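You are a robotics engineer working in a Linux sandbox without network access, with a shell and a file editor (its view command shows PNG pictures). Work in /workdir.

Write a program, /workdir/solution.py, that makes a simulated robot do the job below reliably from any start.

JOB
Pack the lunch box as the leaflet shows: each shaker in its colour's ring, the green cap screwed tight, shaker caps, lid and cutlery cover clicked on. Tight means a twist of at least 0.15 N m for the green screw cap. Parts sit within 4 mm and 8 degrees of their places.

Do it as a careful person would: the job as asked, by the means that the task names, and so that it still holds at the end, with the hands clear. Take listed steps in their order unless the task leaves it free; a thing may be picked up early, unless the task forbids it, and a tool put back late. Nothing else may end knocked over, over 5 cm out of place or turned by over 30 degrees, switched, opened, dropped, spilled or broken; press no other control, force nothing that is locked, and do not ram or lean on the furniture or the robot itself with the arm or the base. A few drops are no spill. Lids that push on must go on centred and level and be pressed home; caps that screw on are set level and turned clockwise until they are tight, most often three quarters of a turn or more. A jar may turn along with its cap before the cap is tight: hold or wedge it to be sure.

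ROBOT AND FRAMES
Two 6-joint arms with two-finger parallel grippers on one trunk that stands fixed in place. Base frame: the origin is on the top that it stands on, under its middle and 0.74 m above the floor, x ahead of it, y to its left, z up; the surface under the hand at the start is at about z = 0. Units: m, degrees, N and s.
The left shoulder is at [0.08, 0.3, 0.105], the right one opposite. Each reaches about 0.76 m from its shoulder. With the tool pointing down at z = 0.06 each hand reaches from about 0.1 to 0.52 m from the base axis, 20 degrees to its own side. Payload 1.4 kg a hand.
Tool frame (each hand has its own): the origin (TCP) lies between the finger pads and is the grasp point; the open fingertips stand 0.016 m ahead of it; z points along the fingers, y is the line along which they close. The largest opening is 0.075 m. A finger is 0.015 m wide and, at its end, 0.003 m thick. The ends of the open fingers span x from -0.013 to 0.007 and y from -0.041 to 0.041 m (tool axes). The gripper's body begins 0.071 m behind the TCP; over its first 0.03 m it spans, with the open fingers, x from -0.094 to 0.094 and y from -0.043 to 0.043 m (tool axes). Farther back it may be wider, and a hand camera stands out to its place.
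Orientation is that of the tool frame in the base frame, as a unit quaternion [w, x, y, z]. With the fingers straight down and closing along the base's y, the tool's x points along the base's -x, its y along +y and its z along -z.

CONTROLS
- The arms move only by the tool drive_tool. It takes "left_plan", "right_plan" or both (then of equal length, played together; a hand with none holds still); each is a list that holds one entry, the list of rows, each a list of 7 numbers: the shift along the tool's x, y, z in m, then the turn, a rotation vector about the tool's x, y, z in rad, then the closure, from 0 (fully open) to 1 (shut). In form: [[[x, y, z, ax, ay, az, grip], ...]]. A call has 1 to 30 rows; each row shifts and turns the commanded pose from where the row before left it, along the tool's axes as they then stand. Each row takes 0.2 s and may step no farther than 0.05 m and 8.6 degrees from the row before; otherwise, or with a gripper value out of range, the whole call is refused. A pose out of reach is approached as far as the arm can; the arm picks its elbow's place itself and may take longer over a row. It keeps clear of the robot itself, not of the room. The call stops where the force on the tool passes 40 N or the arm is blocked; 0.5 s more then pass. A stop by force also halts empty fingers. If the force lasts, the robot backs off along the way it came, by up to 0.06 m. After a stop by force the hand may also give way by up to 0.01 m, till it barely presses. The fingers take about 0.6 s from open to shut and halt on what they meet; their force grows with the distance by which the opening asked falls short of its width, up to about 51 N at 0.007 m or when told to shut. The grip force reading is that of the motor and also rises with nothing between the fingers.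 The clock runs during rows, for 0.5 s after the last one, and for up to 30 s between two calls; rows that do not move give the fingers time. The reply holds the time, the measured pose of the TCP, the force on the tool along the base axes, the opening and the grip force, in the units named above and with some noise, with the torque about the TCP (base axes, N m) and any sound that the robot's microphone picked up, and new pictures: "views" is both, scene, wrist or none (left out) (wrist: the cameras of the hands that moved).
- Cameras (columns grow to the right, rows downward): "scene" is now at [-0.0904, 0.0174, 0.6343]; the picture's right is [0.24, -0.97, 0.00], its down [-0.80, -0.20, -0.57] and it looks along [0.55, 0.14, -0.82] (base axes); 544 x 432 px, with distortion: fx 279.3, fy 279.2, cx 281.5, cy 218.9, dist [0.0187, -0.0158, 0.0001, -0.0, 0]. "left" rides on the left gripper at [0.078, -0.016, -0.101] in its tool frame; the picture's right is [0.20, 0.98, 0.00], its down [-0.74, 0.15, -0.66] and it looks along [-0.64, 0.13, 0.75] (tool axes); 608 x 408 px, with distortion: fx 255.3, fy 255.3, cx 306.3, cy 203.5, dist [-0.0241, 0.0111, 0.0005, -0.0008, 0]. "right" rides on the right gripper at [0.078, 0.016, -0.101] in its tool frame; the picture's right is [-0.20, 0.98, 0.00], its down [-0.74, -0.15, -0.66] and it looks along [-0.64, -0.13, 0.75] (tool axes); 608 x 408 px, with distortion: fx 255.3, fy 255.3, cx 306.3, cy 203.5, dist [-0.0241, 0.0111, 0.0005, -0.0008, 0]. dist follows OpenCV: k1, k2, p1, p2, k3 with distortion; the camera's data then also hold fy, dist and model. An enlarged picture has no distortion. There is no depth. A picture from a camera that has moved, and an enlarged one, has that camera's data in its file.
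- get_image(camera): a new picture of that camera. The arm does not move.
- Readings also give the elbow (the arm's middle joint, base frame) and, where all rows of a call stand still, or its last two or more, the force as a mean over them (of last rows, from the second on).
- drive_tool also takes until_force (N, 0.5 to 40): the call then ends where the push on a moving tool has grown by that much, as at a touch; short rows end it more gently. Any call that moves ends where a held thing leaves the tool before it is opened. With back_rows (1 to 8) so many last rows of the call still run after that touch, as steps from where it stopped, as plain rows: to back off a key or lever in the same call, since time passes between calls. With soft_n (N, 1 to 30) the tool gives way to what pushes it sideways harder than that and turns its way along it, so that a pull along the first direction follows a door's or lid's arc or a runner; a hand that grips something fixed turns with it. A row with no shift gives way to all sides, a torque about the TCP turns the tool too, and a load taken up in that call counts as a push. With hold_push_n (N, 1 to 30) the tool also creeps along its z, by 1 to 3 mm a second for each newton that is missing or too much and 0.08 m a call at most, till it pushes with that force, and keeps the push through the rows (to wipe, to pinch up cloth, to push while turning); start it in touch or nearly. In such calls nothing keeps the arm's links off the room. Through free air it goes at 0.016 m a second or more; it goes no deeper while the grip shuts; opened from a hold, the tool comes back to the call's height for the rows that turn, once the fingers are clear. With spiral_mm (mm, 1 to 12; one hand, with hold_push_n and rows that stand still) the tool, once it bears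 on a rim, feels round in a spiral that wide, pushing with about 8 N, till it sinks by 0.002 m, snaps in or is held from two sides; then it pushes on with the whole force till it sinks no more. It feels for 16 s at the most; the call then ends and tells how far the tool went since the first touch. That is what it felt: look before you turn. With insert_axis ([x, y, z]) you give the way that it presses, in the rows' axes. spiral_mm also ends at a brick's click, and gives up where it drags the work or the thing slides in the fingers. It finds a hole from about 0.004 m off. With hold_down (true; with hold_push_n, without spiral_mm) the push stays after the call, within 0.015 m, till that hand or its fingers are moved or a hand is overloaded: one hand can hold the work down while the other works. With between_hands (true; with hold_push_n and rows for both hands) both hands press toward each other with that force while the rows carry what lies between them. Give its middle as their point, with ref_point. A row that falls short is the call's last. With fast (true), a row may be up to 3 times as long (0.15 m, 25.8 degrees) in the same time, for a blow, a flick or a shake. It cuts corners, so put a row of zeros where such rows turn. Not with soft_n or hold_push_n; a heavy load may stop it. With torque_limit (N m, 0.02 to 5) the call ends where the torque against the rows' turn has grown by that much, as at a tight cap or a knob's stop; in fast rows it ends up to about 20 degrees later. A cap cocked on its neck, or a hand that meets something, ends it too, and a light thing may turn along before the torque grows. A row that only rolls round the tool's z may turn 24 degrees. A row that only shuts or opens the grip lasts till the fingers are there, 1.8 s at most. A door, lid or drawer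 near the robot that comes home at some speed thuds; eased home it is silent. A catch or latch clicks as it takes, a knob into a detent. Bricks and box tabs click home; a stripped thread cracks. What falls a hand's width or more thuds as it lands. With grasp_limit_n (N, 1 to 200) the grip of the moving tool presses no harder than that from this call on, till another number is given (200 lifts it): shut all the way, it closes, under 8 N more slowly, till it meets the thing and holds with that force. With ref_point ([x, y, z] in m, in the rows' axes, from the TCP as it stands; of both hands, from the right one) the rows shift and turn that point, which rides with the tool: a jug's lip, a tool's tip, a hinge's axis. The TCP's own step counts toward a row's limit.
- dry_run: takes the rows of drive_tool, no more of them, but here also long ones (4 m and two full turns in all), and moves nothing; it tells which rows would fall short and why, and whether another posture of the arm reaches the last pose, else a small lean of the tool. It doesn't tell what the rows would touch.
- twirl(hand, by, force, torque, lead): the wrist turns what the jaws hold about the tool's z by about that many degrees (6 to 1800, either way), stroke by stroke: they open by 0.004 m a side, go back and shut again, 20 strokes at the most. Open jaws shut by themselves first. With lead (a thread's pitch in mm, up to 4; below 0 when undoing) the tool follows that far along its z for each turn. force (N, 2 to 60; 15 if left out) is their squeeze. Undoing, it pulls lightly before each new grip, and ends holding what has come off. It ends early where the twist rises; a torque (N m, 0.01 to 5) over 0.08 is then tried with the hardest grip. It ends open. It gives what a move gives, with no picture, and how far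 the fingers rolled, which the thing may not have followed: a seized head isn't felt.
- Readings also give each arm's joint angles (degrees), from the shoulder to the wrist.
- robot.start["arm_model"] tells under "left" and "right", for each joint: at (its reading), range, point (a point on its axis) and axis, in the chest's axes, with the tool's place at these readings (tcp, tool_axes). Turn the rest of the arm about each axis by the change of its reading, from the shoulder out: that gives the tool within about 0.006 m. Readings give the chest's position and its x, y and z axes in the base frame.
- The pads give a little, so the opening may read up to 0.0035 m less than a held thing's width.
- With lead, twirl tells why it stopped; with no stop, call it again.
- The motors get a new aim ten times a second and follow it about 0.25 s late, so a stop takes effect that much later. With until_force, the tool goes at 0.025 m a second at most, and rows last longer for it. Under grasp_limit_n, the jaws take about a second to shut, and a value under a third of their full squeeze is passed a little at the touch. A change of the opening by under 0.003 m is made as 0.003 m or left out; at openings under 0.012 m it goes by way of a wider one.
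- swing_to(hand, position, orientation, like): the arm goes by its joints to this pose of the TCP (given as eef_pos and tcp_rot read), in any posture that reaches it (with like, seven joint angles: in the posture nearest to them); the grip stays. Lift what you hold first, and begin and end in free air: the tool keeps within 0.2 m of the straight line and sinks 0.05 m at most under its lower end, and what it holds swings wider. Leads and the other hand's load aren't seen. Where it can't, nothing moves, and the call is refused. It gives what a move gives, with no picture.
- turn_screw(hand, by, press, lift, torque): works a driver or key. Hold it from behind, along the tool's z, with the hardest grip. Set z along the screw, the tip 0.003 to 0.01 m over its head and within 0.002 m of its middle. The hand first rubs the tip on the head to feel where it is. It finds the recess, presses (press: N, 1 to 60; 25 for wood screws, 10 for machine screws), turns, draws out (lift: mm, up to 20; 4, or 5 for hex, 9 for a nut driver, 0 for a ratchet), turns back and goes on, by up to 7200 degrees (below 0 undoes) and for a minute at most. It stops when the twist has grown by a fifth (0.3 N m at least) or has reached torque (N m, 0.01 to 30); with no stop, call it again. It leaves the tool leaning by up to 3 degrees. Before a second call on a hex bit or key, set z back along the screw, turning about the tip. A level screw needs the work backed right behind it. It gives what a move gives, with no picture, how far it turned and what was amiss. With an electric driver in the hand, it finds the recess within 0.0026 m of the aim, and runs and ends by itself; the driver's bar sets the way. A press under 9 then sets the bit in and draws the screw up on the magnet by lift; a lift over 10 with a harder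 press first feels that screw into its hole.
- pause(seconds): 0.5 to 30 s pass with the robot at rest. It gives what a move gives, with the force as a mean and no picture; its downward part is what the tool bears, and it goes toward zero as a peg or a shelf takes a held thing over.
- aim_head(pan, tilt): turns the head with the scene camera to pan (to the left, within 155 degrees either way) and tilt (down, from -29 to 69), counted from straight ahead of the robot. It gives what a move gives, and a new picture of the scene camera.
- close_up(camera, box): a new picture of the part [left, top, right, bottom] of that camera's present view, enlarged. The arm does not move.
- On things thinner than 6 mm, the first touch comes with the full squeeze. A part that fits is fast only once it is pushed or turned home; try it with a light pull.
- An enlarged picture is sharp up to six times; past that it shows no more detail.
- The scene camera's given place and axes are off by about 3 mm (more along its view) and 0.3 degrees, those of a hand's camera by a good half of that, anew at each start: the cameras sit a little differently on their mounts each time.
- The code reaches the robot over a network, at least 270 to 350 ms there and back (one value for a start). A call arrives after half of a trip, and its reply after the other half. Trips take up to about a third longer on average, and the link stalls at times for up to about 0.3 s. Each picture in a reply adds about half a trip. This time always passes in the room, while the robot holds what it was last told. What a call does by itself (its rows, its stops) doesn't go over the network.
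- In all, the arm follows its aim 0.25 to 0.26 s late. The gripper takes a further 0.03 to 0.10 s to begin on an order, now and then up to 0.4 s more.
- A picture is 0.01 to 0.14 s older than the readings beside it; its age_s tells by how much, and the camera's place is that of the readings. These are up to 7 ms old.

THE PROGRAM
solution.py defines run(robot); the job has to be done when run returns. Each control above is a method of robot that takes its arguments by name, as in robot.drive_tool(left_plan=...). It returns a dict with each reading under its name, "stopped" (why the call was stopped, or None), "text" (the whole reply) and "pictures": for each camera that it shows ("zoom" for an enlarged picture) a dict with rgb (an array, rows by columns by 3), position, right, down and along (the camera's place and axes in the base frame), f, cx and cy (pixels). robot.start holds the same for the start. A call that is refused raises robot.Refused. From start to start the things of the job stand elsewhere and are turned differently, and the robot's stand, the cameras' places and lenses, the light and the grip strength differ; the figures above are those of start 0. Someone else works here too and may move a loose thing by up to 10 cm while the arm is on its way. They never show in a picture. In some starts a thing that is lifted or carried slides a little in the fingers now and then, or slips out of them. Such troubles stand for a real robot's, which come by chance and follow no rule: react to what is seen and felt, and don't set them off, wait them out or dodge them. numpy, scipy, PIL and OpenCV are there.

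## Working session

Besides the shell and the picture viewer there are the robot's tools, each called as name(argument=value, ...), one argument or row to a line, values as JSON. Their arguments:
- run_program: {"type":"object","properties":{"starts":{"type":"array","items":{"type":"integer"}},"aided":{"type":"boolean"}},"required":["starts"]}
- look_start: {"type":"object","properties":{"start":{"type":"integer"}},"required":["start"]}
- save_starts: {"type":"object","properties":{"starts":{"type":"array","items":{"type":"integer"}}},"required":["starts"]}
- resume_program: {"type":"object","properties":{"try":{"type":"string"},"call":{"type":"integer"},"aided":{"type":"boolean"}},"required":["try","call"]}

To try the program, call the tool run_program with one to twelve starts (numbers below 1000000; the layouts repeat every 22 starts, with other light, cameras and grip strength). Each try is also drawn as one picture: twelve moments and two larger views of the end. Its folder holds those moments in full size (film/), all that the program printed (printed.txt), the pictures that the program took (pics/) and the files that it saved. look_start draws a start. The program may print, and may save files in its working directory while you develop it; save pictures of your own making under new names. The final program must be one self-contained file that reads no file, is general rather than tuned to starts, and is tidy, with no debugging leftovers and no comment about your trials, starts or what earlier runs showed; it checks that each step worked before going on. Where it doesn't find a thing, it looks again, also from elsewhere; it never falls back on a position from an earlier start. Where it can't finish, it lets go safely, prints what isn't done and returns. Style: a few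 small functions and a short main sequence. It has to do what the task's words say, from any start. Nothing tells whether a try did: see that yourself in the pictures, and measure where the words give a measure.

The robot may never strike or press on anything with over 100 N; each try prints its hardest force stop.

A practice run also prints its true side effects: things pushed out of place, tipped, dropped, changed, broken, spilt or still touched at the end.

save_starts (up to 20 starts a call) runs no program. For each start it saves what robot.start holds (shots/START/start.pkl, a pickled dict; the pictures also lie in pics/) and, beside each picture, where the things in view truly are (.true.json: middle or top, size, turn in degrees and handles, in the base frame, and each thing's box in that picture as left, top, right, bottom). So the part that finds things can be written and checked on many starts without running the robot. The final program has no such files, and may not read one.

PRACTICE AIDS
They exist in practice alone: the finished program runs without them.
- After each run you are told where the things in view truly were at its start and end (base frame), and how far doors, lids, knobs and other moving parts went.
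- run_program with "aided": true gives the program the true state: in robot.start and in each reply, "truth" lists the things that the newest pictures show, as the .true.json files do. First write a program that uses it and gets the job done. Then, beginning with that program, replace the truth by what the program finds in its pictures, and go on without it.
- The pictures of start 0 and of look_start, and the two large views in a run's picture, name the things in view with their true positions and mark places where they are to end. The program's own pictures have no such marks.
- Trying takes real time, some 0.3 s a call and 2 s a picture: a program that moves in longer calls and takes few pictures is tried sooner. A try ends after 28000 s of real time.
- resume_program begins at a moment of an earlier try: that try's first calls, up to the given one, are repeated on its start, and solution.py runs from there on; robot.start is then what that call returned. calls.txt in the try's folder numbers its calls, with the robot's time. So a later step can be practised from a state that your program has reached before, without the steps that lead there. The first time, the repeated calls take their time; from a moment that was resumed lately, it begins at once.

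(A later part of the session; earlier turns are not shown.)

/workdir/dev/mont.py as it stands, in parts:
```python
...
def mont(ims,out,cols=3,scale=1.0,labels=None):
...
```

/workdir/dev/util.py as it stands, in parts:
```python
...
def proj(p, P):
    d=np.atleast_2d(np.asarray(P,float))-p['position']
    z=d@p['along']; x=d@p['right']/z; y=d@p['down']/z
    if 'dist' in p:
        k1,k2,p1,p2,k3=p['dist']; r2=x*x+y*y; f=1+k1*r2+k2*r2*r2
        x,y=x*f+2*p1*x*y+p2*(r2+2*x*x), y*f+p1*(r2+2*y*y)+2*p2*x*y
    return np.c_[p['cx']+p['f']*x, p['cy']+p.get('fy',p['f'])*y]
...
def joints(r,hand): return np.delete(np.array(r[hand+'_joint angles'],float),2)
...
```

View /workdir/tmp/a.png

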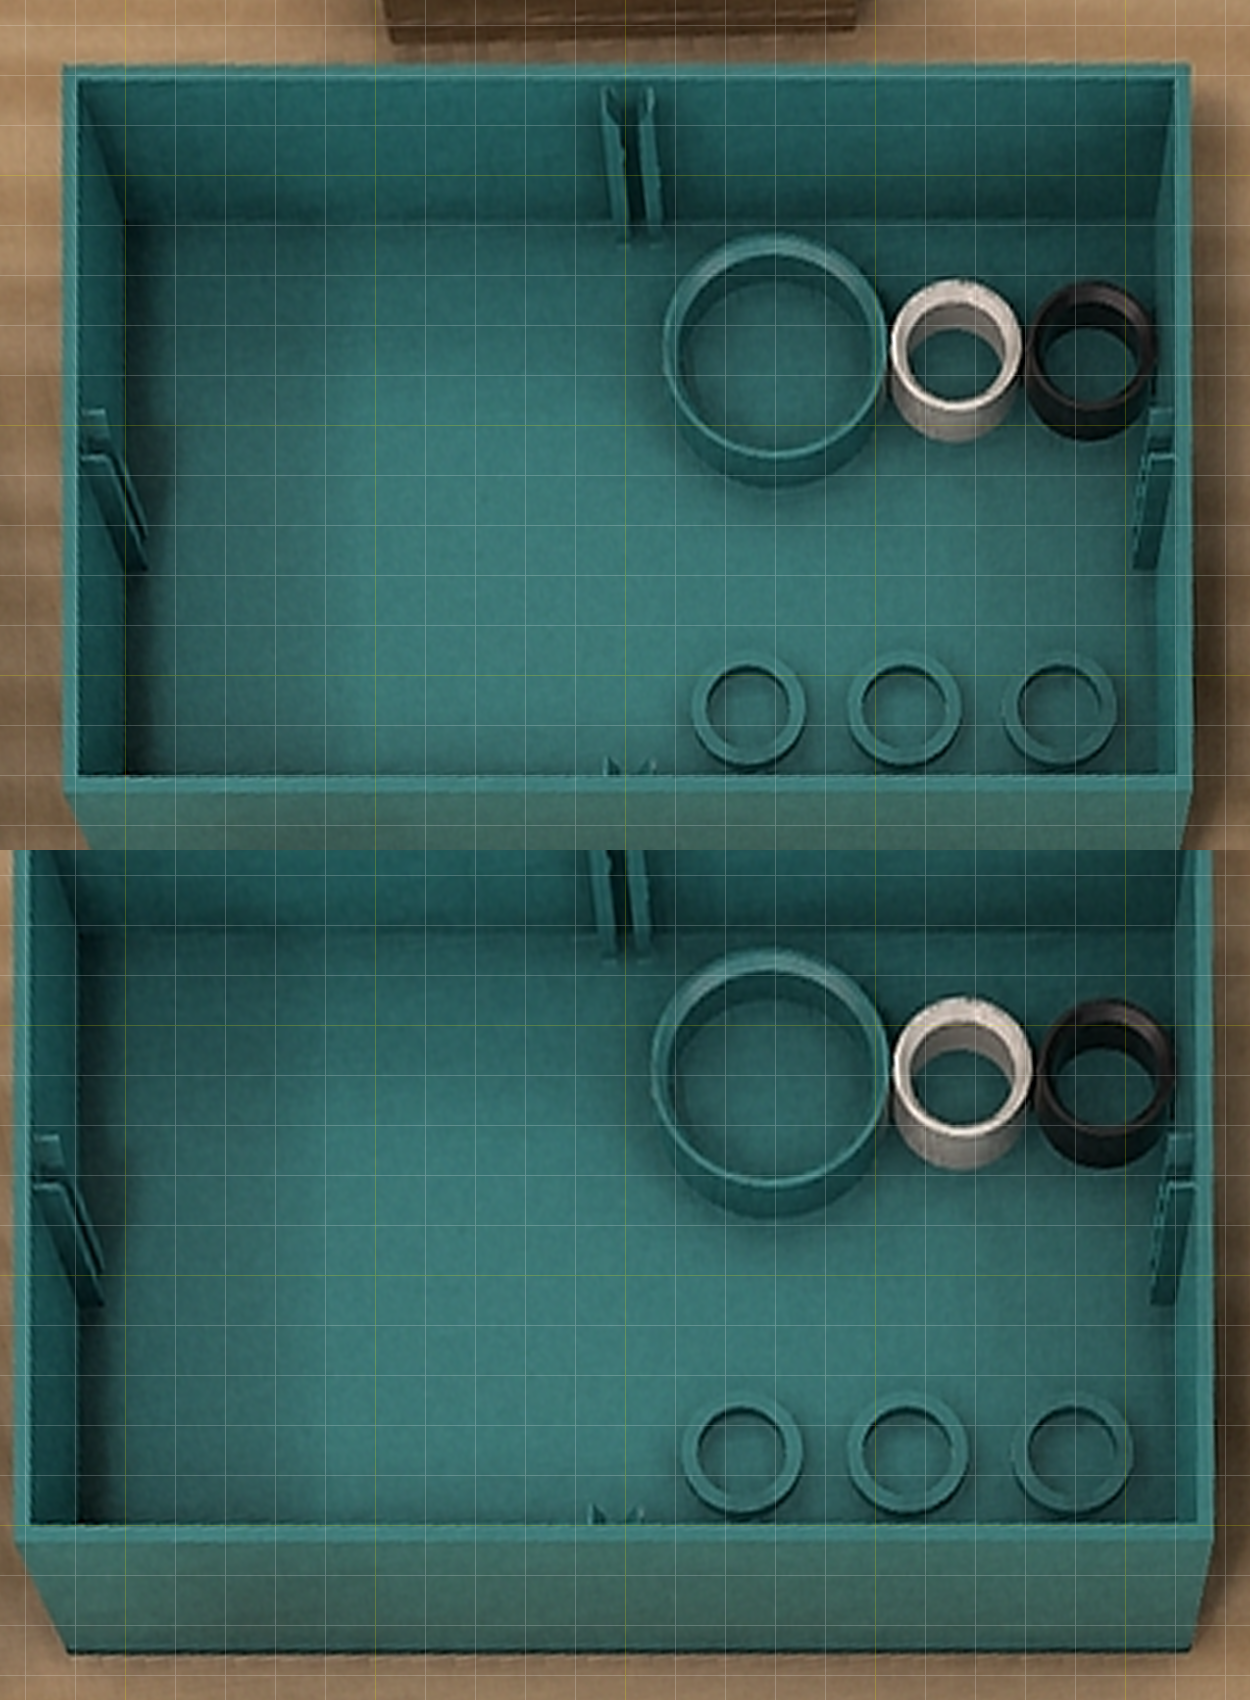

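```bash
cd /workdir; mkdir -p src; cat > src/a_geometry.py <<'EOF'
"""Packs the lunch box as its leaflet shows. Lengths are in mm, angles in degrees; a pose is a 4 x 4 matrix."""
import cv2
import numpy as np
from numpy.linalg import inv, norm
from scipy.spatial import ConvexHull
from scipy.spatial.transform import Rotation

cv2.setNumThreads(1)


# ---------------------------------------------------------------- poses

def pose(shift=(0, 0, 0), turn=(0, 0, 0)):
    """The pose with this shift and this rotation vector."""
    result = np.eye(4)
    result[:3, :3] = cv2.Rodrigues(np.radians(np.asarray(turn, float)))[0]
    result[:3, 3] = shift
    return result


def shift(x=0.0, y=0.0, z=0.0):
    return pose((x, y, z))


def turn(x=0.0, y=0.0, z=0.0):
    return pose(turn=(x, y, z))


def twist(of):
    """The shift and the rotation vector of a pose, as six numbers."""
    return np.r_[of[:3, 3], Rotation.from_matrix(of[:3, :3]).as_rotvec(degrees=True)]


def carried(by, points):
    return np.asarray(points, float) @ by[:3, :3].T + by[:3, 3]


def heading(vector):
    return np.degrees(np.arctan2(vector[1], vector[0]))


def wrapped(angle, period=360.0):
    return (angle + period / 2) % period - period / 2


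def lean(of):
    """The angle between a pose's z axis and the upright."""
    return np.degrees(np.arccos(np.clip(of[2, 2], -1, 1)))


def level(of, z=None):
    """The upright pose at the same place and with the same heading."""
    return pose((of[0, 3], of[1, 3], of[2, 3] if z is None else z), (0, 0, heading(of[:, 0])))
EOF
cat > src/b_solids.py <<'EOF'
# ---------------------------------------------------------------- solids

def block(length, width, low, high, x=0.0, y=0.0):
    return np.array([(x + i * length / 2, y + j * width / 2, z) for i in (-1, 1) for j in (-1, 1) for z in (low, high)])


def lathe(profile, x=0.0, y=0.0, sides=24):
    """The points of a round body, from pairs of radius and height."""
    angle = np.arange(sides) * 2 * np.pi / sides
    return np.vstack([np.c_[x + r * np.cos(angle), y + r * np.sin(angle), np.full(sides, z)] for r, z in profile])


def drum(radius, low, high, x=0.0, y=0.0):
    return lathe([(radius, low), (radius, high)], x, y)


def globe(radius):
    return lathe([(radius * np.cos(a), radius * np.sin(a)) for a in np.radians(np.arange(-81, 82, 18))], sides=20)


def rounded(length, width, low, high, radius, x=0.0, y=0.0):
    """A block with all edges rounded."""
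    corners = block(length - 2 * radius, width - 2 * radius, low + radius, high - radius, x, y)
    bulge = lathe([(radius * np.cos(a), radius * np.sin(a)) for a in np.radians([-90, -60, -30, 0, 30, 60, 90])], sides=12)
    return (corners[:, None] + bulge).reshape(-1, 3)


class Solid:
    """A convex body of one colour, less a convex hollow if one is given."""

    def __init__(self, colour, points, hollow=None):
        self.colour = colour
        self.points = np.asarray(points, float)
        self.middle = (self.points.min(0) + self.points.max(0)) / 2
        self.radius = norm(self.points - self.middle, axis=1).max()
        hulls = [ConvexHull(p) for p in (points, hollow) if p is not None]
        self.planes = [np.unique(hull.equations.round(5), axis=0) for hull in hulls]
        self.edges = np.concatenate([self._edges(hull) for hull in hulls])

    @staticmethod
    def _edges(hull):
        """For each edge: its two ends and the normals of its two faces."""
        face, corner = np.nonzero(hull.neighbors > np.arange(len(hull.neighbors))[:, None])
        ends = [hull.points[hull.simplices[face, (corner + k) % 3]] for k in (1, 2)]
        normals = [hull.equations[face, :3], hull.equations[hull.neighbors[face, corner], :3]]
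        return np.stack(ends + normals, 1)[(normals[0] * normals[1]).sum(1) < 0.9999]

    @staticmethod
    def _span(planes, eye, rays):
        """Where rays enter and leave a convex hull, and the faces there."""
        slope = rays @ planes[:, :3].T
        reach = -(planes[:, :3] @ eye + planes[:, 3]) / np.where(slope == 0, 1e-12, slope)
        enter, leave = np.where(slope < 0, reach, -np.inf), np.where(slope >= 0, reach, np.inf)
        return enter.max(1), leave.min(1), planes[enter.argmax(1), :3], -planes[leave.argmin(1), :3]

    def hit(self, eye, rays):
        """How far unit rays go to this solid (infinite where they miss it), and its normal there."""
        depth, normal = np.full(len(rays), np.inf), np.zeros((len(rays), 3))
        way = self.middle - eye
        near = way @ way - (rays @ way) ** 2 < self.radius ** 2
        if near.any():
            enter, leave, facing, _ = self._span(self.planes[0], eye, rays[near])
            if len(self.planes) > 1:
                first, last, _, inner = self._span(self.planes[1], eye, rays[near])
                through = (first <= enter + 0.01) & (last > enter)
                enter, facing = np.where(through, last, enter), np.where(through[:, None], inner, facing)
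            depth[near], normal[near] = np.where((enter < leave - 0.01) & (enter > 0), enter, np.inf), facing
        return depth, normal


def cast(bodies, eye, rays):
    """Traces unit rays to bodies (pairs of solids and pose). Gives depth, colour name and normal for each ray."""
    depth, colour, normal = np.full(len(rays), np.inf), np.full(len(rays), 'wood', 'U8'), np.zeros((len(rays), 3))
    for solids, at in bodies:
        own_eye, own_rays = carried(inv(at), eye), rays @ at[:3, :3]
        for solid in solids:
            reach, facing = solid.hit(own_eye, own_rays)
            nearer = reach < depth
            depth[nearer], colour[nearer], normal[nearer] = reach[nearer], solid.colour, facing[nearer] @ at[:3, :3].T
    return depth, colour, normal
EOF
cat > src/d_fit.py <<'EOF'
# ---------------------------------------------------------------- pictures and outline fitting

TINT_AXES = np.float32([[1 / 3, 1 / 3, 1 / 3], [1, -1, 0], [0, -1, 1]])


def tints(rgb):
    """Log brightness, log red over green and log blue over green: light and exposure only add to these."""
    return np.log(np.float32(rgb) + 6) @ TINT_AXES.T


class View:
    """A picture without distortion, with its camera's pose and what of the robot may hide things in it."""

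    def __init__(self, picture):
        self.focal = np.array([picture['f'], picture.get('fy', picture['f'])])
        self.centre = np.array([picture['cx'], picture['cy']])
        self.rgb = picture['rgb']
        if picture.get('dist') is not None:
            lens = np.array([[self.focal[0], 0, self.centre[0]], [0, self.focal[1], self.centre[1]], [0, 0, 1]])
            self.rgb = cv2.undistort(self.rgb, lens, np.array(picture['dist'], float))
        self.size = np.array(self.rgb.shape[1::-1])
        self.tint = cv2.GaussianBlur(tints(self.rgb), (0, 0), 0.7)
        axes = Rotation.from_matrix(np.c_[picture['right'], picture['down'], picture['along']])
        self.pose = pose(1000 * np.array(picture['position']), axes.as_rotvec(degrees=True))
        self.screens = []

    @property
    def eye(self):
        return self.pose[:3, 3]

    def pixels(self, points):
        local = carried(inv(self.pose), points)
        return local[..., :2] / np.maximum(local[..., 2:], 1e-3) * self.focal + self.centre

    def rays(self, pixels):
        flat = (np.asarray(pixels, float) - self.centre) / self.focal
        rays = np.concatenate([flat, np.ones_like(flat[..., :1])], -1) @ self.pose[:3, :3].T
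        return rays / norm(rays, axis=-1, keepdims=True)

    def at_height(self, pixels, z):
        rays = self.rays(pixels)
        return self.eye + rays * (z - self.eye[2]) / np.minimum(rays[..., 2:], -1e-3)

    def inside(self, pixels, margin=4):
        return ((pixels > margin) & (pixels < self.size - 1 - margin)).all(-1)

    def sample(self, pixels):
        pixels = np.float32(pixels)
        return cv2.remap(self.tint, pixels[..., 0], pixels[..., 1], cv2.INTER_LINEAR, borderMode=cv2.BORDER_REPLICATE)


class Outline:
    """The points on a body's edges that a view should show, and the change of colour expected across each."""

    def __init__(self, view, solids, at, others=(), most=500):
        self.view = view
        points, along = self._edge_points(solids, at, most)
        pixels = view.pixels(carried(at, points))
        across = (view.pixels(carried(at, points + 0.1 * along)) - pixels)[:, ::-1] * (1, -1)
        across /= norm(across, axis=1, keepdims=True) + 1e-9
        depth = norm(carried(at, points) - view.eye, axis=1)
        gap = np.maximum(1.5, 0.4 * view.focal[0] / depth)[:, None]
        rays = view.rays(np.r_[pixels - gap * across, pixels, pixels + gap * across])
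        traced = cast([(solids, at), *others, *view.screens], view.eye, rays)
        reach, colour, normal = (np.array(np.split(part, 3)) for part in traced)
        reach = np.minimum(reach, 1e4)
        seam = (colour[0] == colour[2]) & ((normal[0] * normal[2]).sum(1) > 0.95) & (abs(reach[0] - reach[2]) < 4)
        keep = (reach[1] > depth - 0.5) & ~seam & (colour != 'robot').all(0)
        self.points, self.across = points[keep], across[keep]
        self.change = np.array([np.subtract(TINT[b], TINT[a]) for a, b in colour[::2, keep].T]).reshape(-1, 3)
        self.change[:, 0] = np.sign(self.change[:, 0]) * np.maximum(abs(self.change[:, 0]) - 0.7, 0) / 2
        self.coloured = norm(self.change, axis=1) > 0.1

    def _edge_points(self, solids, at, most):
        view, eye = self.view, carried(inv(at), self.view.eye)
        start, end, first, second = np.concatenate([solid.edges for solid in solids]).transpose(1, 0, 2)
        horizon = ((start - eye) * first).sum(1) * ((start - eye) * second).sum(1) < 0
        keep = horizon | ((first * second).sum(1) < 0.8)
        start, way = start[keep], (end - start)[keep]
        length = np.r_[0, norm(way, axis=1).cumsum()]
        mark = np.linspace(0, length[-1], 8 * most + 2)[1:-1]
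        edge = np.searchsorted(length, mark) - 1
        along = way[edge] / norm(way[edge], axis=1, keepdims=True)
        points = start[edge] + along * (mark - length[edge])[:, None]
        shown = np.flatnonzero(view.inside(view.pixels(carried(at, points))))
        apart = 2.5 * norm(eye) / view.focal[0] / (mark[1] - mark[0])
        shown = shown[::int(max(len(shown) / most, apart, 0.5) + 0.5)]
        return points[shown], along[shown]

    def search(self, at, span):
        """Looks across each edge point. Gives the offsets (pixels) and strengths of the likely edges there."""
        self.origin = self.view.pixels(carried(at, self.points))
        pitch = max(1.0, span / 16)
        steps = np.arange(-np.ceil(span / pitch) - 4, np.ceil(span / pitch) + 5) * pitch
        line = self.origin[:, None] + steps[:, None] * self.across[:, None]
        side = self.across[:, None, ::-1] * (1.2, -1.2)
        profile = (self.view.sample(line) + self.view.sample(line + side) + self.view.sample(line - side)) / 3
        slope = norm(profile[:, 4:-2] - profile[:, 2:-4], axis=2)
        before, peak, after = slope[:, :-2], slope[:, 1:-1], slope[:, 2:]
        offset = steps[4:-4] + pitch * np.clip((after - before) / (2 * (2 * peak - before - after) + 1e-6), -0.5, 0.5)
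        strength = ((peak >= before) & (peak > after)) * peak ** 2 / (peak ** 2 + 0.07 ** 2)
        step = (profile[:, 6:-2] + profile[:, 7:-1] - profile[:, 2:-6] - profile[:, 1:-7]) / 2
        match = np.einsum('psc,pc->ps', step, self.change) / ((self.change ** 2).sum(1, keepdims=True) + 1e-6)
        return offset, strength * np.where(self.coloured[:, None], np.clip(2.5 * match - 0.2, 0.03, 1), 0.5)

    def misses(self, at):
        """How far each point lies across its edge from where the search began, and how that goes with the pose."""
        tried = [at] + [at @ pose(d[:3], d[3:]) for d in 0.01 * np.eye(6)]
        across = ((self.view.pixels([carried(t, self.points) for t in tried]) - self.origin) * self.across).sum(2)
        return across[0], (across[1:] - across[0]).T / 0.01


class Fit:
    """Fits a body's pose to its edges in some views.

    `loose` says how far each of the six numbers may stray from the guess (0: not at all), `span` how far to look
    for edges. `score` is the share of colour edges that the pictures bear out, `doubt` what is left uncertain."""

    def __init__(self, views, solids, guess, loose, span, others=(), most=500):
        self.guess, self.pose, self.loose = guess, guess, np.maximum(loose, 1e-4)
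        self.score, self.count, self.doubt = 0.0, 0, self.loose
        for wide in (span, span / 2.5, span / 8):
            self.outlines = [Outline(view, solids, self.pose, others, most) for view in views]
            self.outlines = [outline for outline in self.outlines if len(outline.points) > 5]
            if not self.outlines:
                return
            scales = [self._scale(outline) for outline in self.outlines]
            found = [outline.search(self.pose, max(wide * s, 4)) for outline, s in zip(self.outlines, scales)]
            for window in wide * np.array([0.6, 0.4, 0.28, 0.2]):
                self._step(found, [max(window * s, 0.9) for s in scales], wide == span)
        self._rate(found, scales)

    def _scale(self, outline):
        """Pixels to the millimetre."""
        return outline.view.focal[0] / np.median(norm(carried(self.pose, outline.points) - outline.view.eye, axis=1))

    def _step(self, found, windows, coarse):
        weight = np.diag(self.loose ** -2.0)
        pull = -weight @ twist(inv(self.guess) @ self.pose)
        for outline, (offset, strength), window in zip(self.outlines, found, windows):
            now, slope = outline.misses(self.pose)
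            miss = offset - now[:, None]
            belief = strength * np.exp(-0.5 * (miss / window) ** 2)
            belief *= np.where(outline.coloured, 1, 0.3 if coarse else 1)[:, None] / (belief.sum(1, keepdims=True) + 0.15)
            trust = 0.25 / min(window, 2.5) ** 2
            weight = weight + trust * slope.T @ (slope * belief.sum(1, keepdims=True))
            pull = pull + trust * slope.T @ (belief * miss).sum(1)
        step = np.linalg.solve(weight, pull)
        self.pose, self.doubt = self.pose @ pose(step[:3], step[3:]), np.sqrt(np.diag(inv(weight)))

    def _rate(self, found, scales):
        borne, coloured = [], []
        for outline, (offset, strength), scale in zip(self.outlines, found, scales):
            close = abs(offset - outline.misses(self.pose)[0][:, None]) < max(1.3, 0.7 * scale)
            borne.append(np.minimum((strength * close).max(1) / 0.4, 1))
            coloured.append(outline.coloured)
        borne, coloured = np.concatenate(borne), np.concatenate(coloured)
        self.count = len(borne)
        self.score = np.average(borne, weights=np.where(coloured, 1, 0.15))
EOF
cat > src/c_parts.py <<'EOF'
# ---------------------------------------------------------------- parts
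TINT = {'wood': (0, 0, 0), 'teal': (-0.5, -0.95, 0.35), 'white': (0.2, -0.15, 0.28), 'black': (-1.3, -0.1, 0.25),
        'robot': (-1.2, -0.1, 0.3), 'green': (-0.4, -0.65, -0.45), 'orange': (-0.2, 0.5, -0.6), 'blue': (-0.3, -0.8, 0.75),
        'yellow': (-0.1, 0.05, -0.45), 'amber': (-0.7, 0.15, -0.5), 'steel': (-0.3, -0.13, 0.27), 'brown': (-0.5, 0.12, -0.2)}
def box_solids(w=3,f=3,px=29,py=35,pr=23.5,pi=20.5,ph=13,sx=67,bx=95,sr=13.5,si=10.5,sh=16,t0=23,td=33,ty=-35,tr=12,ti=9,th=6):
    return ([Solid('teal', block(226,146,0,42), block(226-2*w,146-2*w,f,42)),
            Solid('teal', drum(pr,f,ph,px,py), drum(pi,f,ph,px,py)),
            Solid('white', drum(sr,f,sh,sx,py), drum(si,f,sh,sx,py)),
            Solid('black', drum(sr,f,sh,bx,py), drum(si,f,sh,bx,py))]+
            [Solid('teal', drum(tr,f,th,t0+k*td,ty), drum(ti,f,th,t0+k*td,ty)) for k in range(3)])
EOF
cat > dev/lib.py <<'EOF'
import glob,os
os.environ.setdefault('OMP_NUM_THREADS','1'); os.environ.setdefault('OPENBLAS_NUM_THREADS','1')
for _f in sorted(glob.glob('/workdir/src/*.py')): exec(compile(open(_f).read(),_f,'exec'))
import pickle,time,json
from mont import mont,plot
np.set_printoptions(precision=2,suppress=True,linewidth=170)
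def draw(view,items,s=2,crop=None):
    im=cv2.resize(view.rgb,None,fx=s,fy=s,interpolation=cv2.INTER_CUBIC); allp=[]
    for k,(solids,at) in enumerate(items):
        o=Outline(view,solids,at,[it for j,it in enumerate(items) if j!=k],most=900)
        for p,c in zip(view.pixels(carried(at,o.points)),o.coloured):
            cv2.circle(im,(int((p[0]*s+(s-1)/2)*16),int((p[1]*s+(s-1)/2)*16)),14,(255,0,255) if c else (255,255,0),-1,cv2.LINE_AA,4); allp.append(p*s)
    if crop and allp:
        lo=np.maximum(np.min(allp,0)-crop,0).astype(int); hi=(np.max(allp,0)+crop).astype(int); im=im[lo[1]:hi[1],lo[0]:hi[0]]
    return im
def truth_pose(t): return pose(np.r_[1000*np.array(t['centre'][:2]),1000*t['foot_top_z'][0]],(0,0,t['yaw']))
def reading(r,h):
    q=r[h+'_tcp_rot']; return pose(1000*np.array(r[h+'_eef_pos']),Rotation.from_quat([q[1],q[2],q[3],q[0]]).as_rotvec(degrees=True))
EOF
cat > tmp/f1.py <<'EOF'
import sys; sys.path.insert(0,'dev')
from lib import *
S=box_solids(); ims=[]
log=pickle.load(open('runs/007_start8/log.pkl','rb'))
T=truth_pose(log[0][2]['truth'][0])
z=[r['pictures']['zoom'] for n,k,r in log if n=='close_up']
v=View(z[6]); t=time.time(); f=Fit([v],S,T,[5,5,3,1,1,3],8); print(time.time()-t,twist(inv(T)@f.pose),f.score,f.doubt); ims.append(draw(v,[(S,f.pose)],1))
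for n,k,r in log:
    if n=='get_image':
        v=View(r['pictures'][k['camera']]); f=Fit([v],S,T,[8,8,8,4,4,4],20); f=Fit([v],S,f.pose,[8,8,8,4,4,4],6)
        if len(ims)<9: ims.append(draw(v,[(S,f.pose)],1)); print(twist(inv(T)@f.pose),round(f.score,2),f.doubt)
mont(ims,'tmp/a.png',3,.9)
EOF
python3 tmp/f1.py
```

```text
0.034888505935668945 [ 0.13  0.21 -0.89 -0.05  0.23  0.17] 0.873528369633545 [0.13 0.48 0.69 0.18 0.24 0.13]
[-9.86  4.87  1.3   0.34  2.38  0.19] 0.83 [0.33 0.37 0.58 0.29 0.24 0.14]
[-7.37  8.04  7.03  1.34  1.96  0.19] 0.85 [0.27 0.57 0.81 0.37 0.32 0.17]
[-7.36  6.94  5.44  1.54  1.66  1.1 ] 0.64 [0.34 0.3  0.57 0.3  0.27 0.13]
[-8.89  5.72  5.2   0.71  1.99 -0.2 ] 0.69 [0.25 0.55 0.6  0.28 0.39 0.25]
[-7.38  5.98  5.08  0.49  2.23 -0.12] 0.71 [0.24 0.47 0.47 0.25 0.36 0.23]
[-8.47  4.72  4.6   0.77  1.91 -0.42] 0.7 [0.26 0.53 0.58 0.29 0.41 0.25]
[-11.05   1.75  -3.91  -0.48   2.41   0.86] 0.75 [0.28 0.5  0.68 0.26 0.41 0.24]
[-11.18   7.22   2.13   0.58   1.62   1.  ] 0.9 [0.24 0.44 0.51 0.23 0.27 0.22]
```

View /workdir/tmp/a.png

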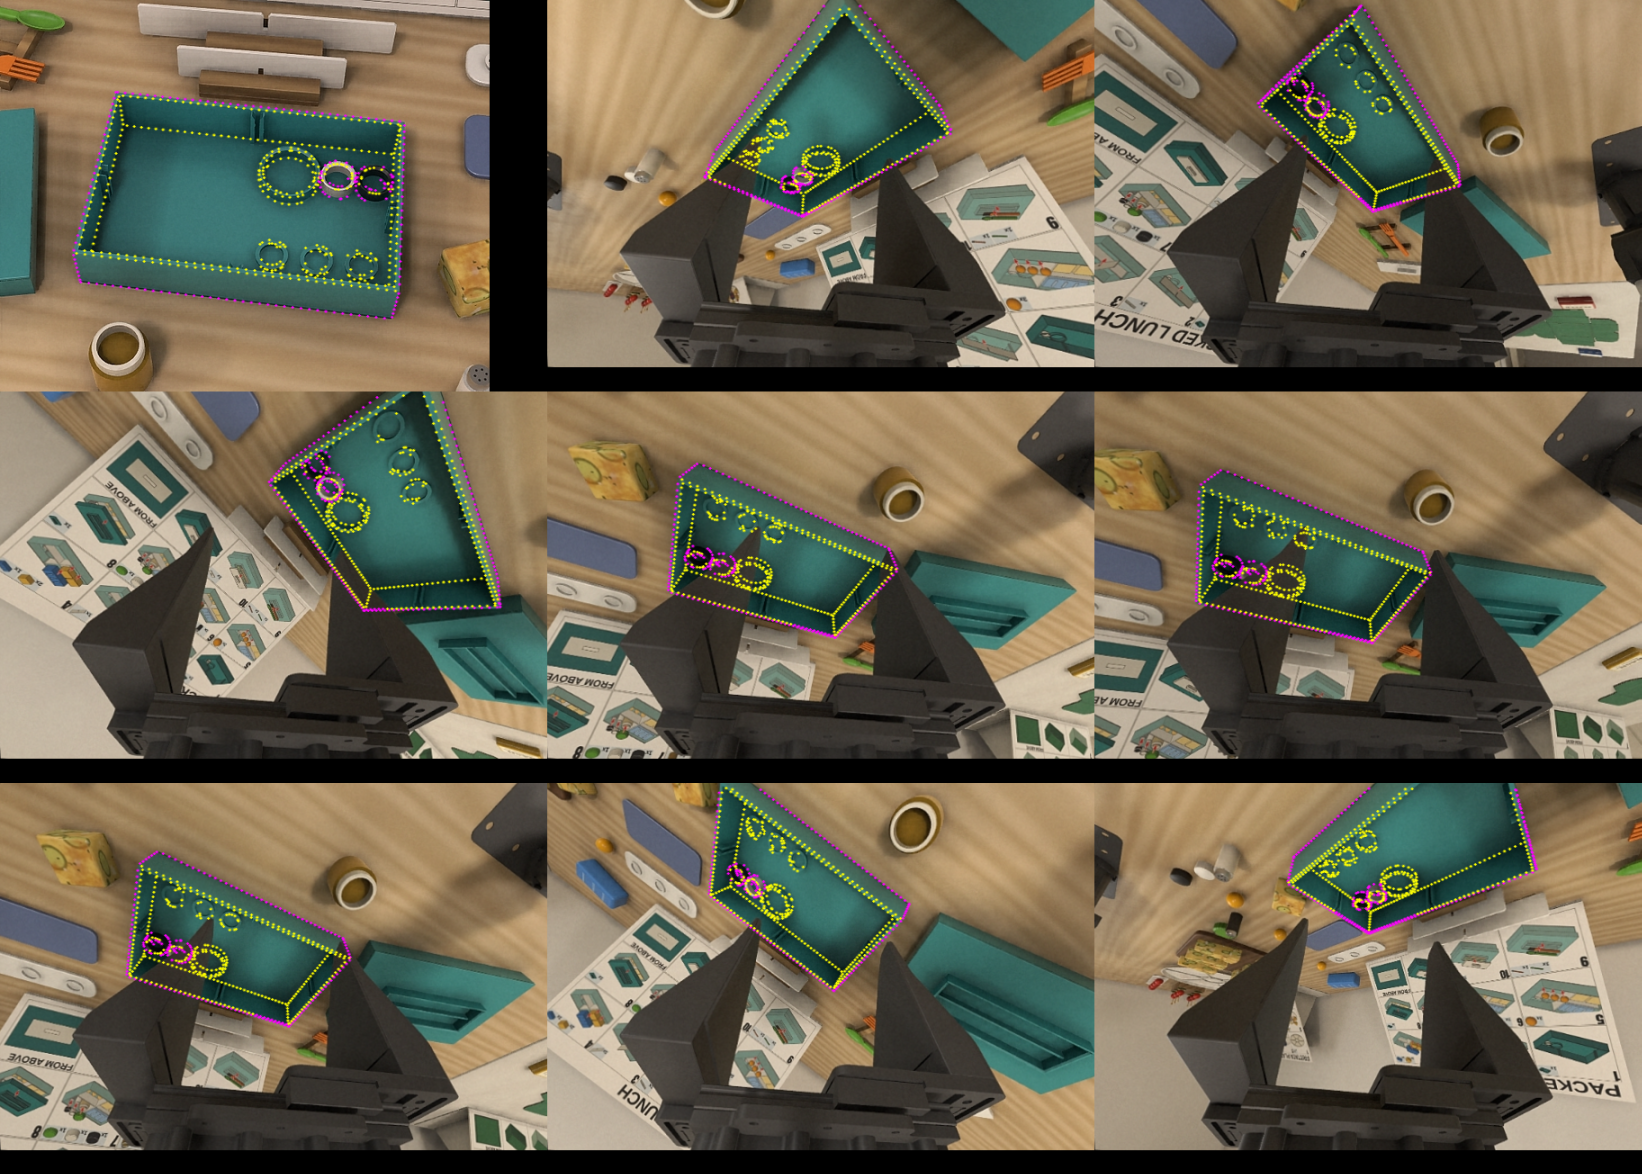

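```bash
cd /workdir; cat > tmp/f2.py <<'EOF'
import sys; sys.path.insert(0,'dev')
from lib import *
S=box_solids(); out={}
for st in (0,4,8):
    log=pickle.load(open(f'runs/007_start{st}/log.pkl','rb'))
    T=truth_pose(log[0][2]['truth'][0]); D=[]
    for i,(n,k,r) in enumerate(log):
        if n=='get_image':
            h=k['camera']; v=View(r['pictures'][h]); f=Fit([v],S,T,[8,8,8,4,4,4],20)
            for sp in (8,4): f=Fit([v],S,f.pose,[8,8,8,4,4,4],sp)
            last=[l for l in log[:i] if l[0]=='drive_tool'][-1][2]
            rr=r if h+'_joint angles' in r else last
            D.append(dict(h=h,q=np.delete(rr[h+'_joint angles'],2),cmd=log[i-1][1][2],tcp=reading(rr,h),cam=v.pose,box=f.pose,T=T,score=f.score,doubt=f.doubt))
    out[st]=D
    print(st,list(r.keys())[:6],np.mean([d['score'] for d in D]))
    for d in D[:12]:
        true=d['T']@inv(d['box'])@d['tcp']; e=twist(inv(d['tcp'])@true)
        print(d['q'],d['cmd']-d['q'],e,(true-d['tcp'])[:3,3])
pickle.dump(out,open('tmp/cal.pkl','wb'))
EOF
python3 tmp/f2.py
```

```text
0 ['stopped', 'text', 'taken', 'truth', 'pictures'] 0.7204635641543905
[ -0.8 -14.7 116.5  68.1  90.6 -15.8] [ 0.09 -0.96  1.14 -0.89  0.62 -0.23] [-0.86 -1.99 -3.62 -0.06 -3.77  0.82] [-0.31 -2.19  3.59]
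[ 33.6 -16.1 114.   62.8 111.3  91. ] [ 0.61  0.28 -0.8  -0.81  0.7   0.92] [  7.08  -4.37 -10.03   2.78   0.3   -0.4 ] [-3.96 -9.58  7.9 ]
[15.5 -1.3 93.1 75.  90.  47.1] [-0.07  0.49 -0.91  0.77 -0.53 -0.47] [ 3.71 -5.7  -4.44  2.58 -2.18  0.96] [-1.2  -6.52  4.69]
[  9.9 -35.3 117.4  69.8  94.2   0.5] [ 0.08 -0.39  0.94 -0.94  0.4  -0.45] [  9.2   -4.26 -14.74   0.56  -5.48   0.31] [-15.55  -2.76   8.4 ]
[  9.8 -35.  119.1  69.8  94.9   0.2] [ 0.18 -0.69 -0.76 -0.94 -0.3  -0.15] [ -2.05  -2.89 -11.36   0.73  -3.06   0.76] [-3.62 -3.28 10.85]
[  8.9 -35.9 117.5  67.7  93.7  -1.2] [1.08 0.21 0.84 1.16 0.9  1.25] [ 10.94  -2.2  -12.81  -0.16  -2.96   0.49] [-16.15  -0.3    5.28]
[ 31.  -13.1 116.3  70.2  84.9   8.2] [ 0.95  0.38  0.07  0.81 -0.65  0.94] [ -2.25 -11.01  -2.57   0.35  -3.1    0.7 ] [ -2.43 -10.57   3.91]
[ 26.8   1.3 113.8  58.8 106.5 -59.5] [ 0.12  0.55 -0.9  -0.81  0.95 -0.22] [-9.04 -4.87 -5.07 -2.93 -1.7  -0.29] [ -4.93 -10.15   1.99]
[ 11.6 -20.  124.4  55.8 100.5 -59. ] [-0.26 -0.51  0.95 -0.77 -0.7  -0.23] [ -6.52   1.28 -19.72  -0.53  -0.01   0.86] [-3.74 -7.83 18.91]
[ 13.2 -27.7 129.6  50.4  93.7  95.1] [ 0.55 -0.76  0.96 -0.99 -0.57  0.87] [  3.48  -6.92 -10.14   1.53   0.46   0.5 ] [ 0.9  -3.8  12.14]
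[ 13.8 -27.8 131.7  50.3  93.8  96.3] [-0.05 -0.66 -1.14 -0.89 -0.67 -0.33] [  4.96  -2.17 -10.71   3.48   0.51   0.79] [-3.3  -4.74 10.52]
[ 12.9 -28.6 129.3  48.7  92.4  95. ] [0.85 0.14 1.26 0.71 0.73 0.97] [ 4.62 -9.48 -9.37  0.75  0.49  0.56] [ 2.74 -4.91 12.94]
4 ['stopped', 'text', 'taken', 'truth', 'pictures'] 0.6719988823586691
[44.5 10.1 91.3 67.1 89.4 17.3] [-0.31  0.63  1.13 -1.1  -0.33  0.28] [-0.93 -9.58 -0.28  0.02  2.24 -3.67] [ 5.22 -8.09 -0.21]
[ 12.1 -16.9 113.6  63.5  68.9 -91.4] [-0.53 -0.95  1.01 -0.81 -0.96 -0.71] [ 1.54 -0.5   5.71 -2.28 -1.12 -2.96] [ 2.31  1.13 -5.35]
[ 27.4   2.4  89.1  75.1  89.7 -47.6] [ 0.21  0.64 -0.84  0.75  0.74  0.58] [ 1.27 -1.83 -0.89 -1.98  1.72 -3.83] [ 1.25 -1.8   0.97]
[ 18.7 -26.4 111.3  70.6  89.6   3.7] [-0.08 -0.77  1.06 -0.93  0.04  1.  ] [ 1.85 -0.85  4.12 -0.08  2.21 -3.96] [ 0.2  -0.68 -4.55]
[ 19.5 -26.8 113.8  70.4  90.6   5.3] [-0.88 -0.37 -1.44 -0.73 -0.96 -0.6 ] [ 1.77 -1.62  4.2  -0.12  2.3  -3.91] [ 0.35 -1.46 -4.6 ]
[ 18.2 -27.6 111.4  68.7  88.9   4. ] [0.42 0.43 0.96 0.97 0.74 0.7 ] [ 1.58 -2.5   4.41 -0.21  2.05 -3.65] [ 1.19 -2.03 -4.76]
[ 44.9 -12.  113.   58.5  85.7   9.3] [ 0.32  0.62  0.46 -0.63 -0.69  0.61] [ 1.01 -9.26  2.23  0.35  2.25 -3.6 ] [ 5.26 -7.15 -3.59]
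[ 14.8  12.5 100.8  58.1  73.8  62. ] [-0.25  0.86 -0.99  0.61 -0.87  0.62] [-1.77 -3.46  1.34  1.17  0.93 -3.56] [-1.12 -3.08 -2.49]
[ 31.5   3.8 105.1  51.4  81.2  63.6] [ 0.33 -0.93  0.68 -0.96  0.86  0.66] [-5.85 -6.36  3.32  2.17  1.56 -3.32] [ 2.71 -7.08 -5.3 ]
[ 31.4 -21.2 126.1  47.6  85.7 -96.3] [-0.27 -0.86  0.91 -0.99  0.72 -0.51] [ 1.58  1.36  5.17 -2.73 -0.93 -3.63] [ 1.9  -0.4  -5.22]
[ 31.4 -21.3 127.9  47.7  86.9 -96.5] [-0.27 -0.76 -0.89 -1.09 -0.48 -0.31] [ 4.    0.85  8.58 -3.39 -2.23 -3.43] [ 4.83 -1.29 -8.08]
[ 30.8 -22.6 126.1  45.8  85.7 -97.2] [0.33 0.54 0.91 0.81 0.72 0.39] [ 3.18  1.15  4.78 -2.66 -0.76 -3.52] [ 3.15 -1.55 -4.69]
8 ['stopped', 'text', 'taken', 'truth', 'pictures'] 0.7513433452400631
[ 42.9  -1.3 104.2  65.7  90.6 -16.6] [ 0.19  0.92  0.39 -0.74  0.42 -0.49] [-1.18 -5.84  3.48  1.53 -1.85 -0.22] [-3.87 -4.45 -3.58]
[ 58.   11.1  80.7  82.5 102.3  99.1] [ 0.25  1.24 -1.6   1.05  0.57  0.99] [ 4.66  2.18  2.06  0.56  2.29 -0.24] [-4.31 -1.39 -3.19]
[ 55.8  12.6  83.5  61.9 110.7  90.8] [-0.31  1.2   0.69 -1.12  0.72 -0.51] [5.46 1.38 0.22 0.49 2.41 0.01] [-4.4  -2.5  -2.47]
[52.3  7.7 92.9 81.7 92.3 67.3] [-0.52 -0.87  0.94  0.28 -0.85 -0.74] [ 5.12 -3.6   3.42  1.73  1.21 -0.18] [-3.99 -4.6  -3.71]
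[52.   7.7 94.5 82.7 92.1 66.7] [-0.22 -0.87 -0.66 -0.72 -0.65 -0.14] [ 5.38 -1.81  4.17  1.99  1.06 -0.03] [-4.84 -2.72 -4.33]
[51.4  6.  93.2 81.5 91.1 65.9] [0.38 0.83 0.64 0.48 0.35 0.66] [ 3.84 -3.81  2.94  1.63  1.23 -0.42] [-2.76 -4.59 -3.05]
[ 27.7 -19.4 114.4  66.4  76.2  47.2] [-0.41 -0.42  0.96 -1.1  -0.78 -0.71] [ 2.76 -1.82  0.37  2.49  0.56  0.57] [-2.09 -2.58  0.22]
[ 51.  -14.6 107.5  60.   92.9  -1. ] [ 0.5   0.62 -0.96 -1.17  0.82 -0.58] [ 0.21 -7.08  1.91  1.73 -0.92  0.16] [-4.95 -4.96 -2.17]
[ 58.1 -11.5 112.1  58.9  94.3  -9.4] [ 0.2   0.71  0.89 -1.15  0.68 -0.56] [-1.72 -8.47  2.35  1.37 -0.83 -0.12] [-6.44 -5.61 -2.7 ]
[ 38.   12.4  80.4  79.8  96.6 -20.6] [-0.54  0.74 -0.79  0.42  0.41 -0.67] [-2.06 -8.88  3.31  1.08 -2.16 -0.17] [-5.79 -6.39 -4.44]
[ 37.9  13.9  80.7  81.   97.5 -20.6] [-0.44 -0.76 -1.09 -0.78 -0.49 -0.67] [-2.92 -7.63  3.56  1.32 -1.54 -0.11] [-4.38 -6.27 -4.58]
[ 37.4  12.7  78.4  79.8  96.6 -21.7] [0.06 0.44 1.21 0.42 0.41 0.43] [-2.72 -5.47  2.77  1.56 -1.74 -0.31] [-2.66 -5.18 -3.31]
```

```bash
cd /workdir; cat > src/e_kin.py <<'EOF'
# ---------------------------------------------------------------- kinematics

SIDE = {'left': 1, 'right': -1}
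LOWEST = np.array([-148, -88, 2, -88, 2, -118])
HIGHEST = np.array([173, 118, 175, 88, 178, 118])
DOWN = turn(y=180)
UPPER_ARM, FOREARM, WRIST_DROP, TOOL = 264.0, (245.0, 60.0), 74.0, (44.0, 0.0, 166.3)


def foot(hand):
    """Where an arm's first axis stands, at the height of the shoulder."""
    return np.array([60.0, 300.0 * SIDE[hand], 105.0])


def links(hand, joints):
    """The poses of shoulder, elbow, wrist, hand and tool."""
    side = SIDE[hand]
    shoulder = pose(foot(hand), (0, 0, -side * joints[0])) @ pose((20, 0, 0), (0, joints[1], 0))
    elbow = shoulder @ pose((0, 0, UPPER_ARM), (0, joints[2] - 90, 0))
    wrist = elbow @ pose((FOREARM[0], 0, FOREARM[1]), (0, joints[3] - 90, 0))
    palm = wrist @ pose((0, 0, -WRIST_DROP), (side * (joints[4] - 90), 0, 0)) @ turn(z=side * joints[5]) @ DOWN
    return shoulder, elbow, wrist, palm, palm @ pose(TOOL)


def tool_at(hand, joints):
    return links(hand, joints)[-1]


def joints_for(hand, tool):
    """The joint angles for a tool pose; beyond the arm's length the elbow comes out below its range."""
    side = SIDE[hand]
    palm = carried(tool, np.negative(TOOL)) - foot(hand)
    yaw = heading(palm)
    pitch, sway, roll = Rotation.from_matrix((turn(z=-yaw) @ tool @ DOWN)[:3, :3]).as_euler('YXZ', degrees=True)
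    out = norm(palm[:2]) - 20 + WRIST_DROP * np.sin(np.radians(pitch))
    up = palm[2] + WRIST_DROP * np.cos(np.radians(pitch))
    upper, fore, span = UPPER_ARM, norm(FOREARM), np.hypot(out, up)
    shoulder = np.degrees(np.arctan2(out, up) - np.arccos(np.clip((upper ** 2 + span ** 2 - fore ** 2) / (2 * upper * span), -1, 1)))
    elbow = np.degrees(np.arccos(np.clip((span ** 2 - upper ** 2 - fore ** 2) / (2 * upper * fore), -1, 1))) + heading(FOREARM)
    if span >= upper + fore:
        elbow = upper + fore - span
    return np.array([-side * yaw, shoulder, elbow, pitch + 180 - shoulder - elbow, 90 + side * sway, side * roll])


def jacobian(hand, joints):
    """How the tool shifts and turns, along its own axes, for a degree at each joint."""
    back = inv(tool_at(hand, joints))
    return np.array([twist(back @ tool_at(hand, joints + step)) for step in 0.01 * np.eye(6)]).T / 0.01
EOF
cat > tmp/f3.py <<'EOF'
import sys; sys.path.insert(0,'dev')
from lib import *
from scipy.optimize import least_squares
out=pickle.load(open('tmp/cal.pkl','rb'))
def grav(h,q):
    def U(q):
        L=links(h,q); z=lambda T,p: carried(T,p)[2]
        return 9.81e-3*(1.2*z(L[0],(0,0,130))+1.0*z(L[1],(120,0,55))+.45*z(L[2],(0,0,-50))+.4*z(L[3],(0,0,20))+.7*z(L[3],(15,0,80)))
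    return np.array([-(U(q+d)-U(q))/np.radians(.01) for d in .01*np.eye(6)])
for st,D in out.items():
    h=D[0]['h']
    for d in D: d['qq']=joints_for(h,d['tcp']); d['g']=grav(h,d['qq']); d['mount']=inv(d['tcp'])@d['cam']
    def res(x,mode,raw=False):
        r=[]
        for d in D:
            q=d['qq']+x[:6]+(x[15:21]*d['g'] if mode>0 else 0)+(x[21:27]*np.clip(d['cmd']-d['q'],-.5,.5)*2 if mode>1 else 0)
            cam=tool_at(h,q)@pose(x[6:9],x[9:12])@d['mount']
            box=d['T']@pose((x[12],x[13],0),(0,0,x[14]))
            e=twist(inv(inv(cam)@box)@(inv(d['cam'])@d['box']))
            r.append(e if raw else e/(d['doubt']+[.3,.3,.3,.05,.05,.05]))
        if raw: return np.array(r)
        return np.r_[np.ravel(r),x[:6]/3,x[6:9]/2,x[9:12]/.3,x[12:15]/.4,x[15:21]/1,x[21:27]/.5]
    for mode in range(3):
        s=least_squares(res,np.zeros(27),args=(mode,),loss='cauchy',f_scale=1.5); x=s.x
        print(st,mode,round(s.cost),'off',x[:6],'mount',x[6:12],'box',x[12:15],'\n     flex',x[15:21],'back',x[21:27],'medres',np.median(abs(res(x,mode,1)),0))
EOF
python3 tmp/f3.py
```

```text
0 0 175 off [ 0.34  0.58 -0.94 -3.14 -0.62 -1.08] mount [-0.69 -1.33 -1.6  -0.23 -0.03  0.03] box [-0.06 17.4  -0.8 ] 
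     flex [0. 0. 0. 0. 0. 0.] back [0. 0. 0. 0. 0. 0.] medres [0.63 0.63 0.5  0.37 0.31 0.17]
0 1 170 off [ 0.37 -0.29 -1.48 -2.95 -0.64 -1.21] mount [-0.42 -1.39 -0.82 -0.25  0.07  0.03] box [-0.06 15.78 -0.98] 
     flex [-0.    0.11  0.13  0.11  0.81  1.15] back [0. 0. 0. 0. 0. 0.] medres [0.54 0.65 0.64 0.42 0.27 0.17]
0 2 147 off [ 0.46  0.09 -2.32 -2.67 -0.64 -1.21] mount [-0.32 -1.38  0.89 -0.18  0.11  0.03] box [-0.06 17.23 -0.99] 
     flex [-0.    0.06  0.19  0.15  0.78  1.33] back [-0.27  0.03 -0.03 -0.09 -0.13 -0.08] medres [0.26 0.7  0.44 0.37 0.27 0.11]
4 0 156 off [ 0.04  0.02  0.83  1.76 -0.61 -4.38] mount [-0.5   1.09 -0.94 -0.11 -0.44 -0.04] box [  0.09 -11.99   0.7 ] 
     flex [0. 0. 0. 0. 0. 0.] back [0. 0. 0. 0. 0. 0.] medres [0.81 0.82 0.74 0.37 0.31 0.15]
4 1 148 off [ 0.19 -0.85  0.54  2.01 -0.7  -4.49] mount [-0.21  0.71  1.26 -0.06 -0.35 -0.03] box [  0.08 -13.98   0.95] 
     flex [0.   0.07 0.04 0.7  0.96 0.82] back [0. 0. 0. 0. 0. 0.] medres [0.57 0.69 0.76 0.39 0.29 0.16]
4 2 120 off [ 0.16 -0.84  0.37  2.06 -0.61 -4.33] mount [-0.21  0.82  1.42 -0.12 -0.3  -0.04] box [  0.09 -13.48   0.75] 
     flex [0.   0.08 0.04 0.72 1.28 0.44] back [-0.26 -0.12 -0.06 -0.02 -0.08 -0.06] medres [0.33 0.39 0.43 0.33 0.31 0.09]
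8 0 121 off [-1.09 -0.16  1.17 -1.98 -2.29 -0.6 ] mount [-1.58 -1.35 -0.6  -0.14 -0.25  0.03] box [0.12 6.5  0.44] 
     flex [0. 0. 0. 0. 0. 0.] back [0. 0. 0. 0. 0. 0.] medres [0.42 0.66 0.69 0.25 0.24 0.18]
8 1 112 off [-0.37 -1.8   3.32 -2.25 -2.25 -0.39] mount [-1.16 -1.04 -0.82 -0.1  -0.2   0.02] box [ 0.35  0.43 -0.08] 
     flex [ 0.    0.12 -0.21  0.44  0.43  4.97] back [0. 0. 0. 0. 0. 0.] medres [0.27 0.87 0.59 0.27 0.23 0.14]
8 2 99 off [-0.97 -0.67  1.53 -1.94 -2.27 -0.41] mount [-1.21 -0.99  0.22 -0.1  -0.2   0.02] box [0.14 5.28 0.48] 
     flex [-0.    0.05 -0.06  0.28  0.56  4.4 ] back [-0.17  0.   -0.05 -0.03 -0.01 -0.06] medres [0.24 0.54 0.62 0.22 0.25 0.16]
```

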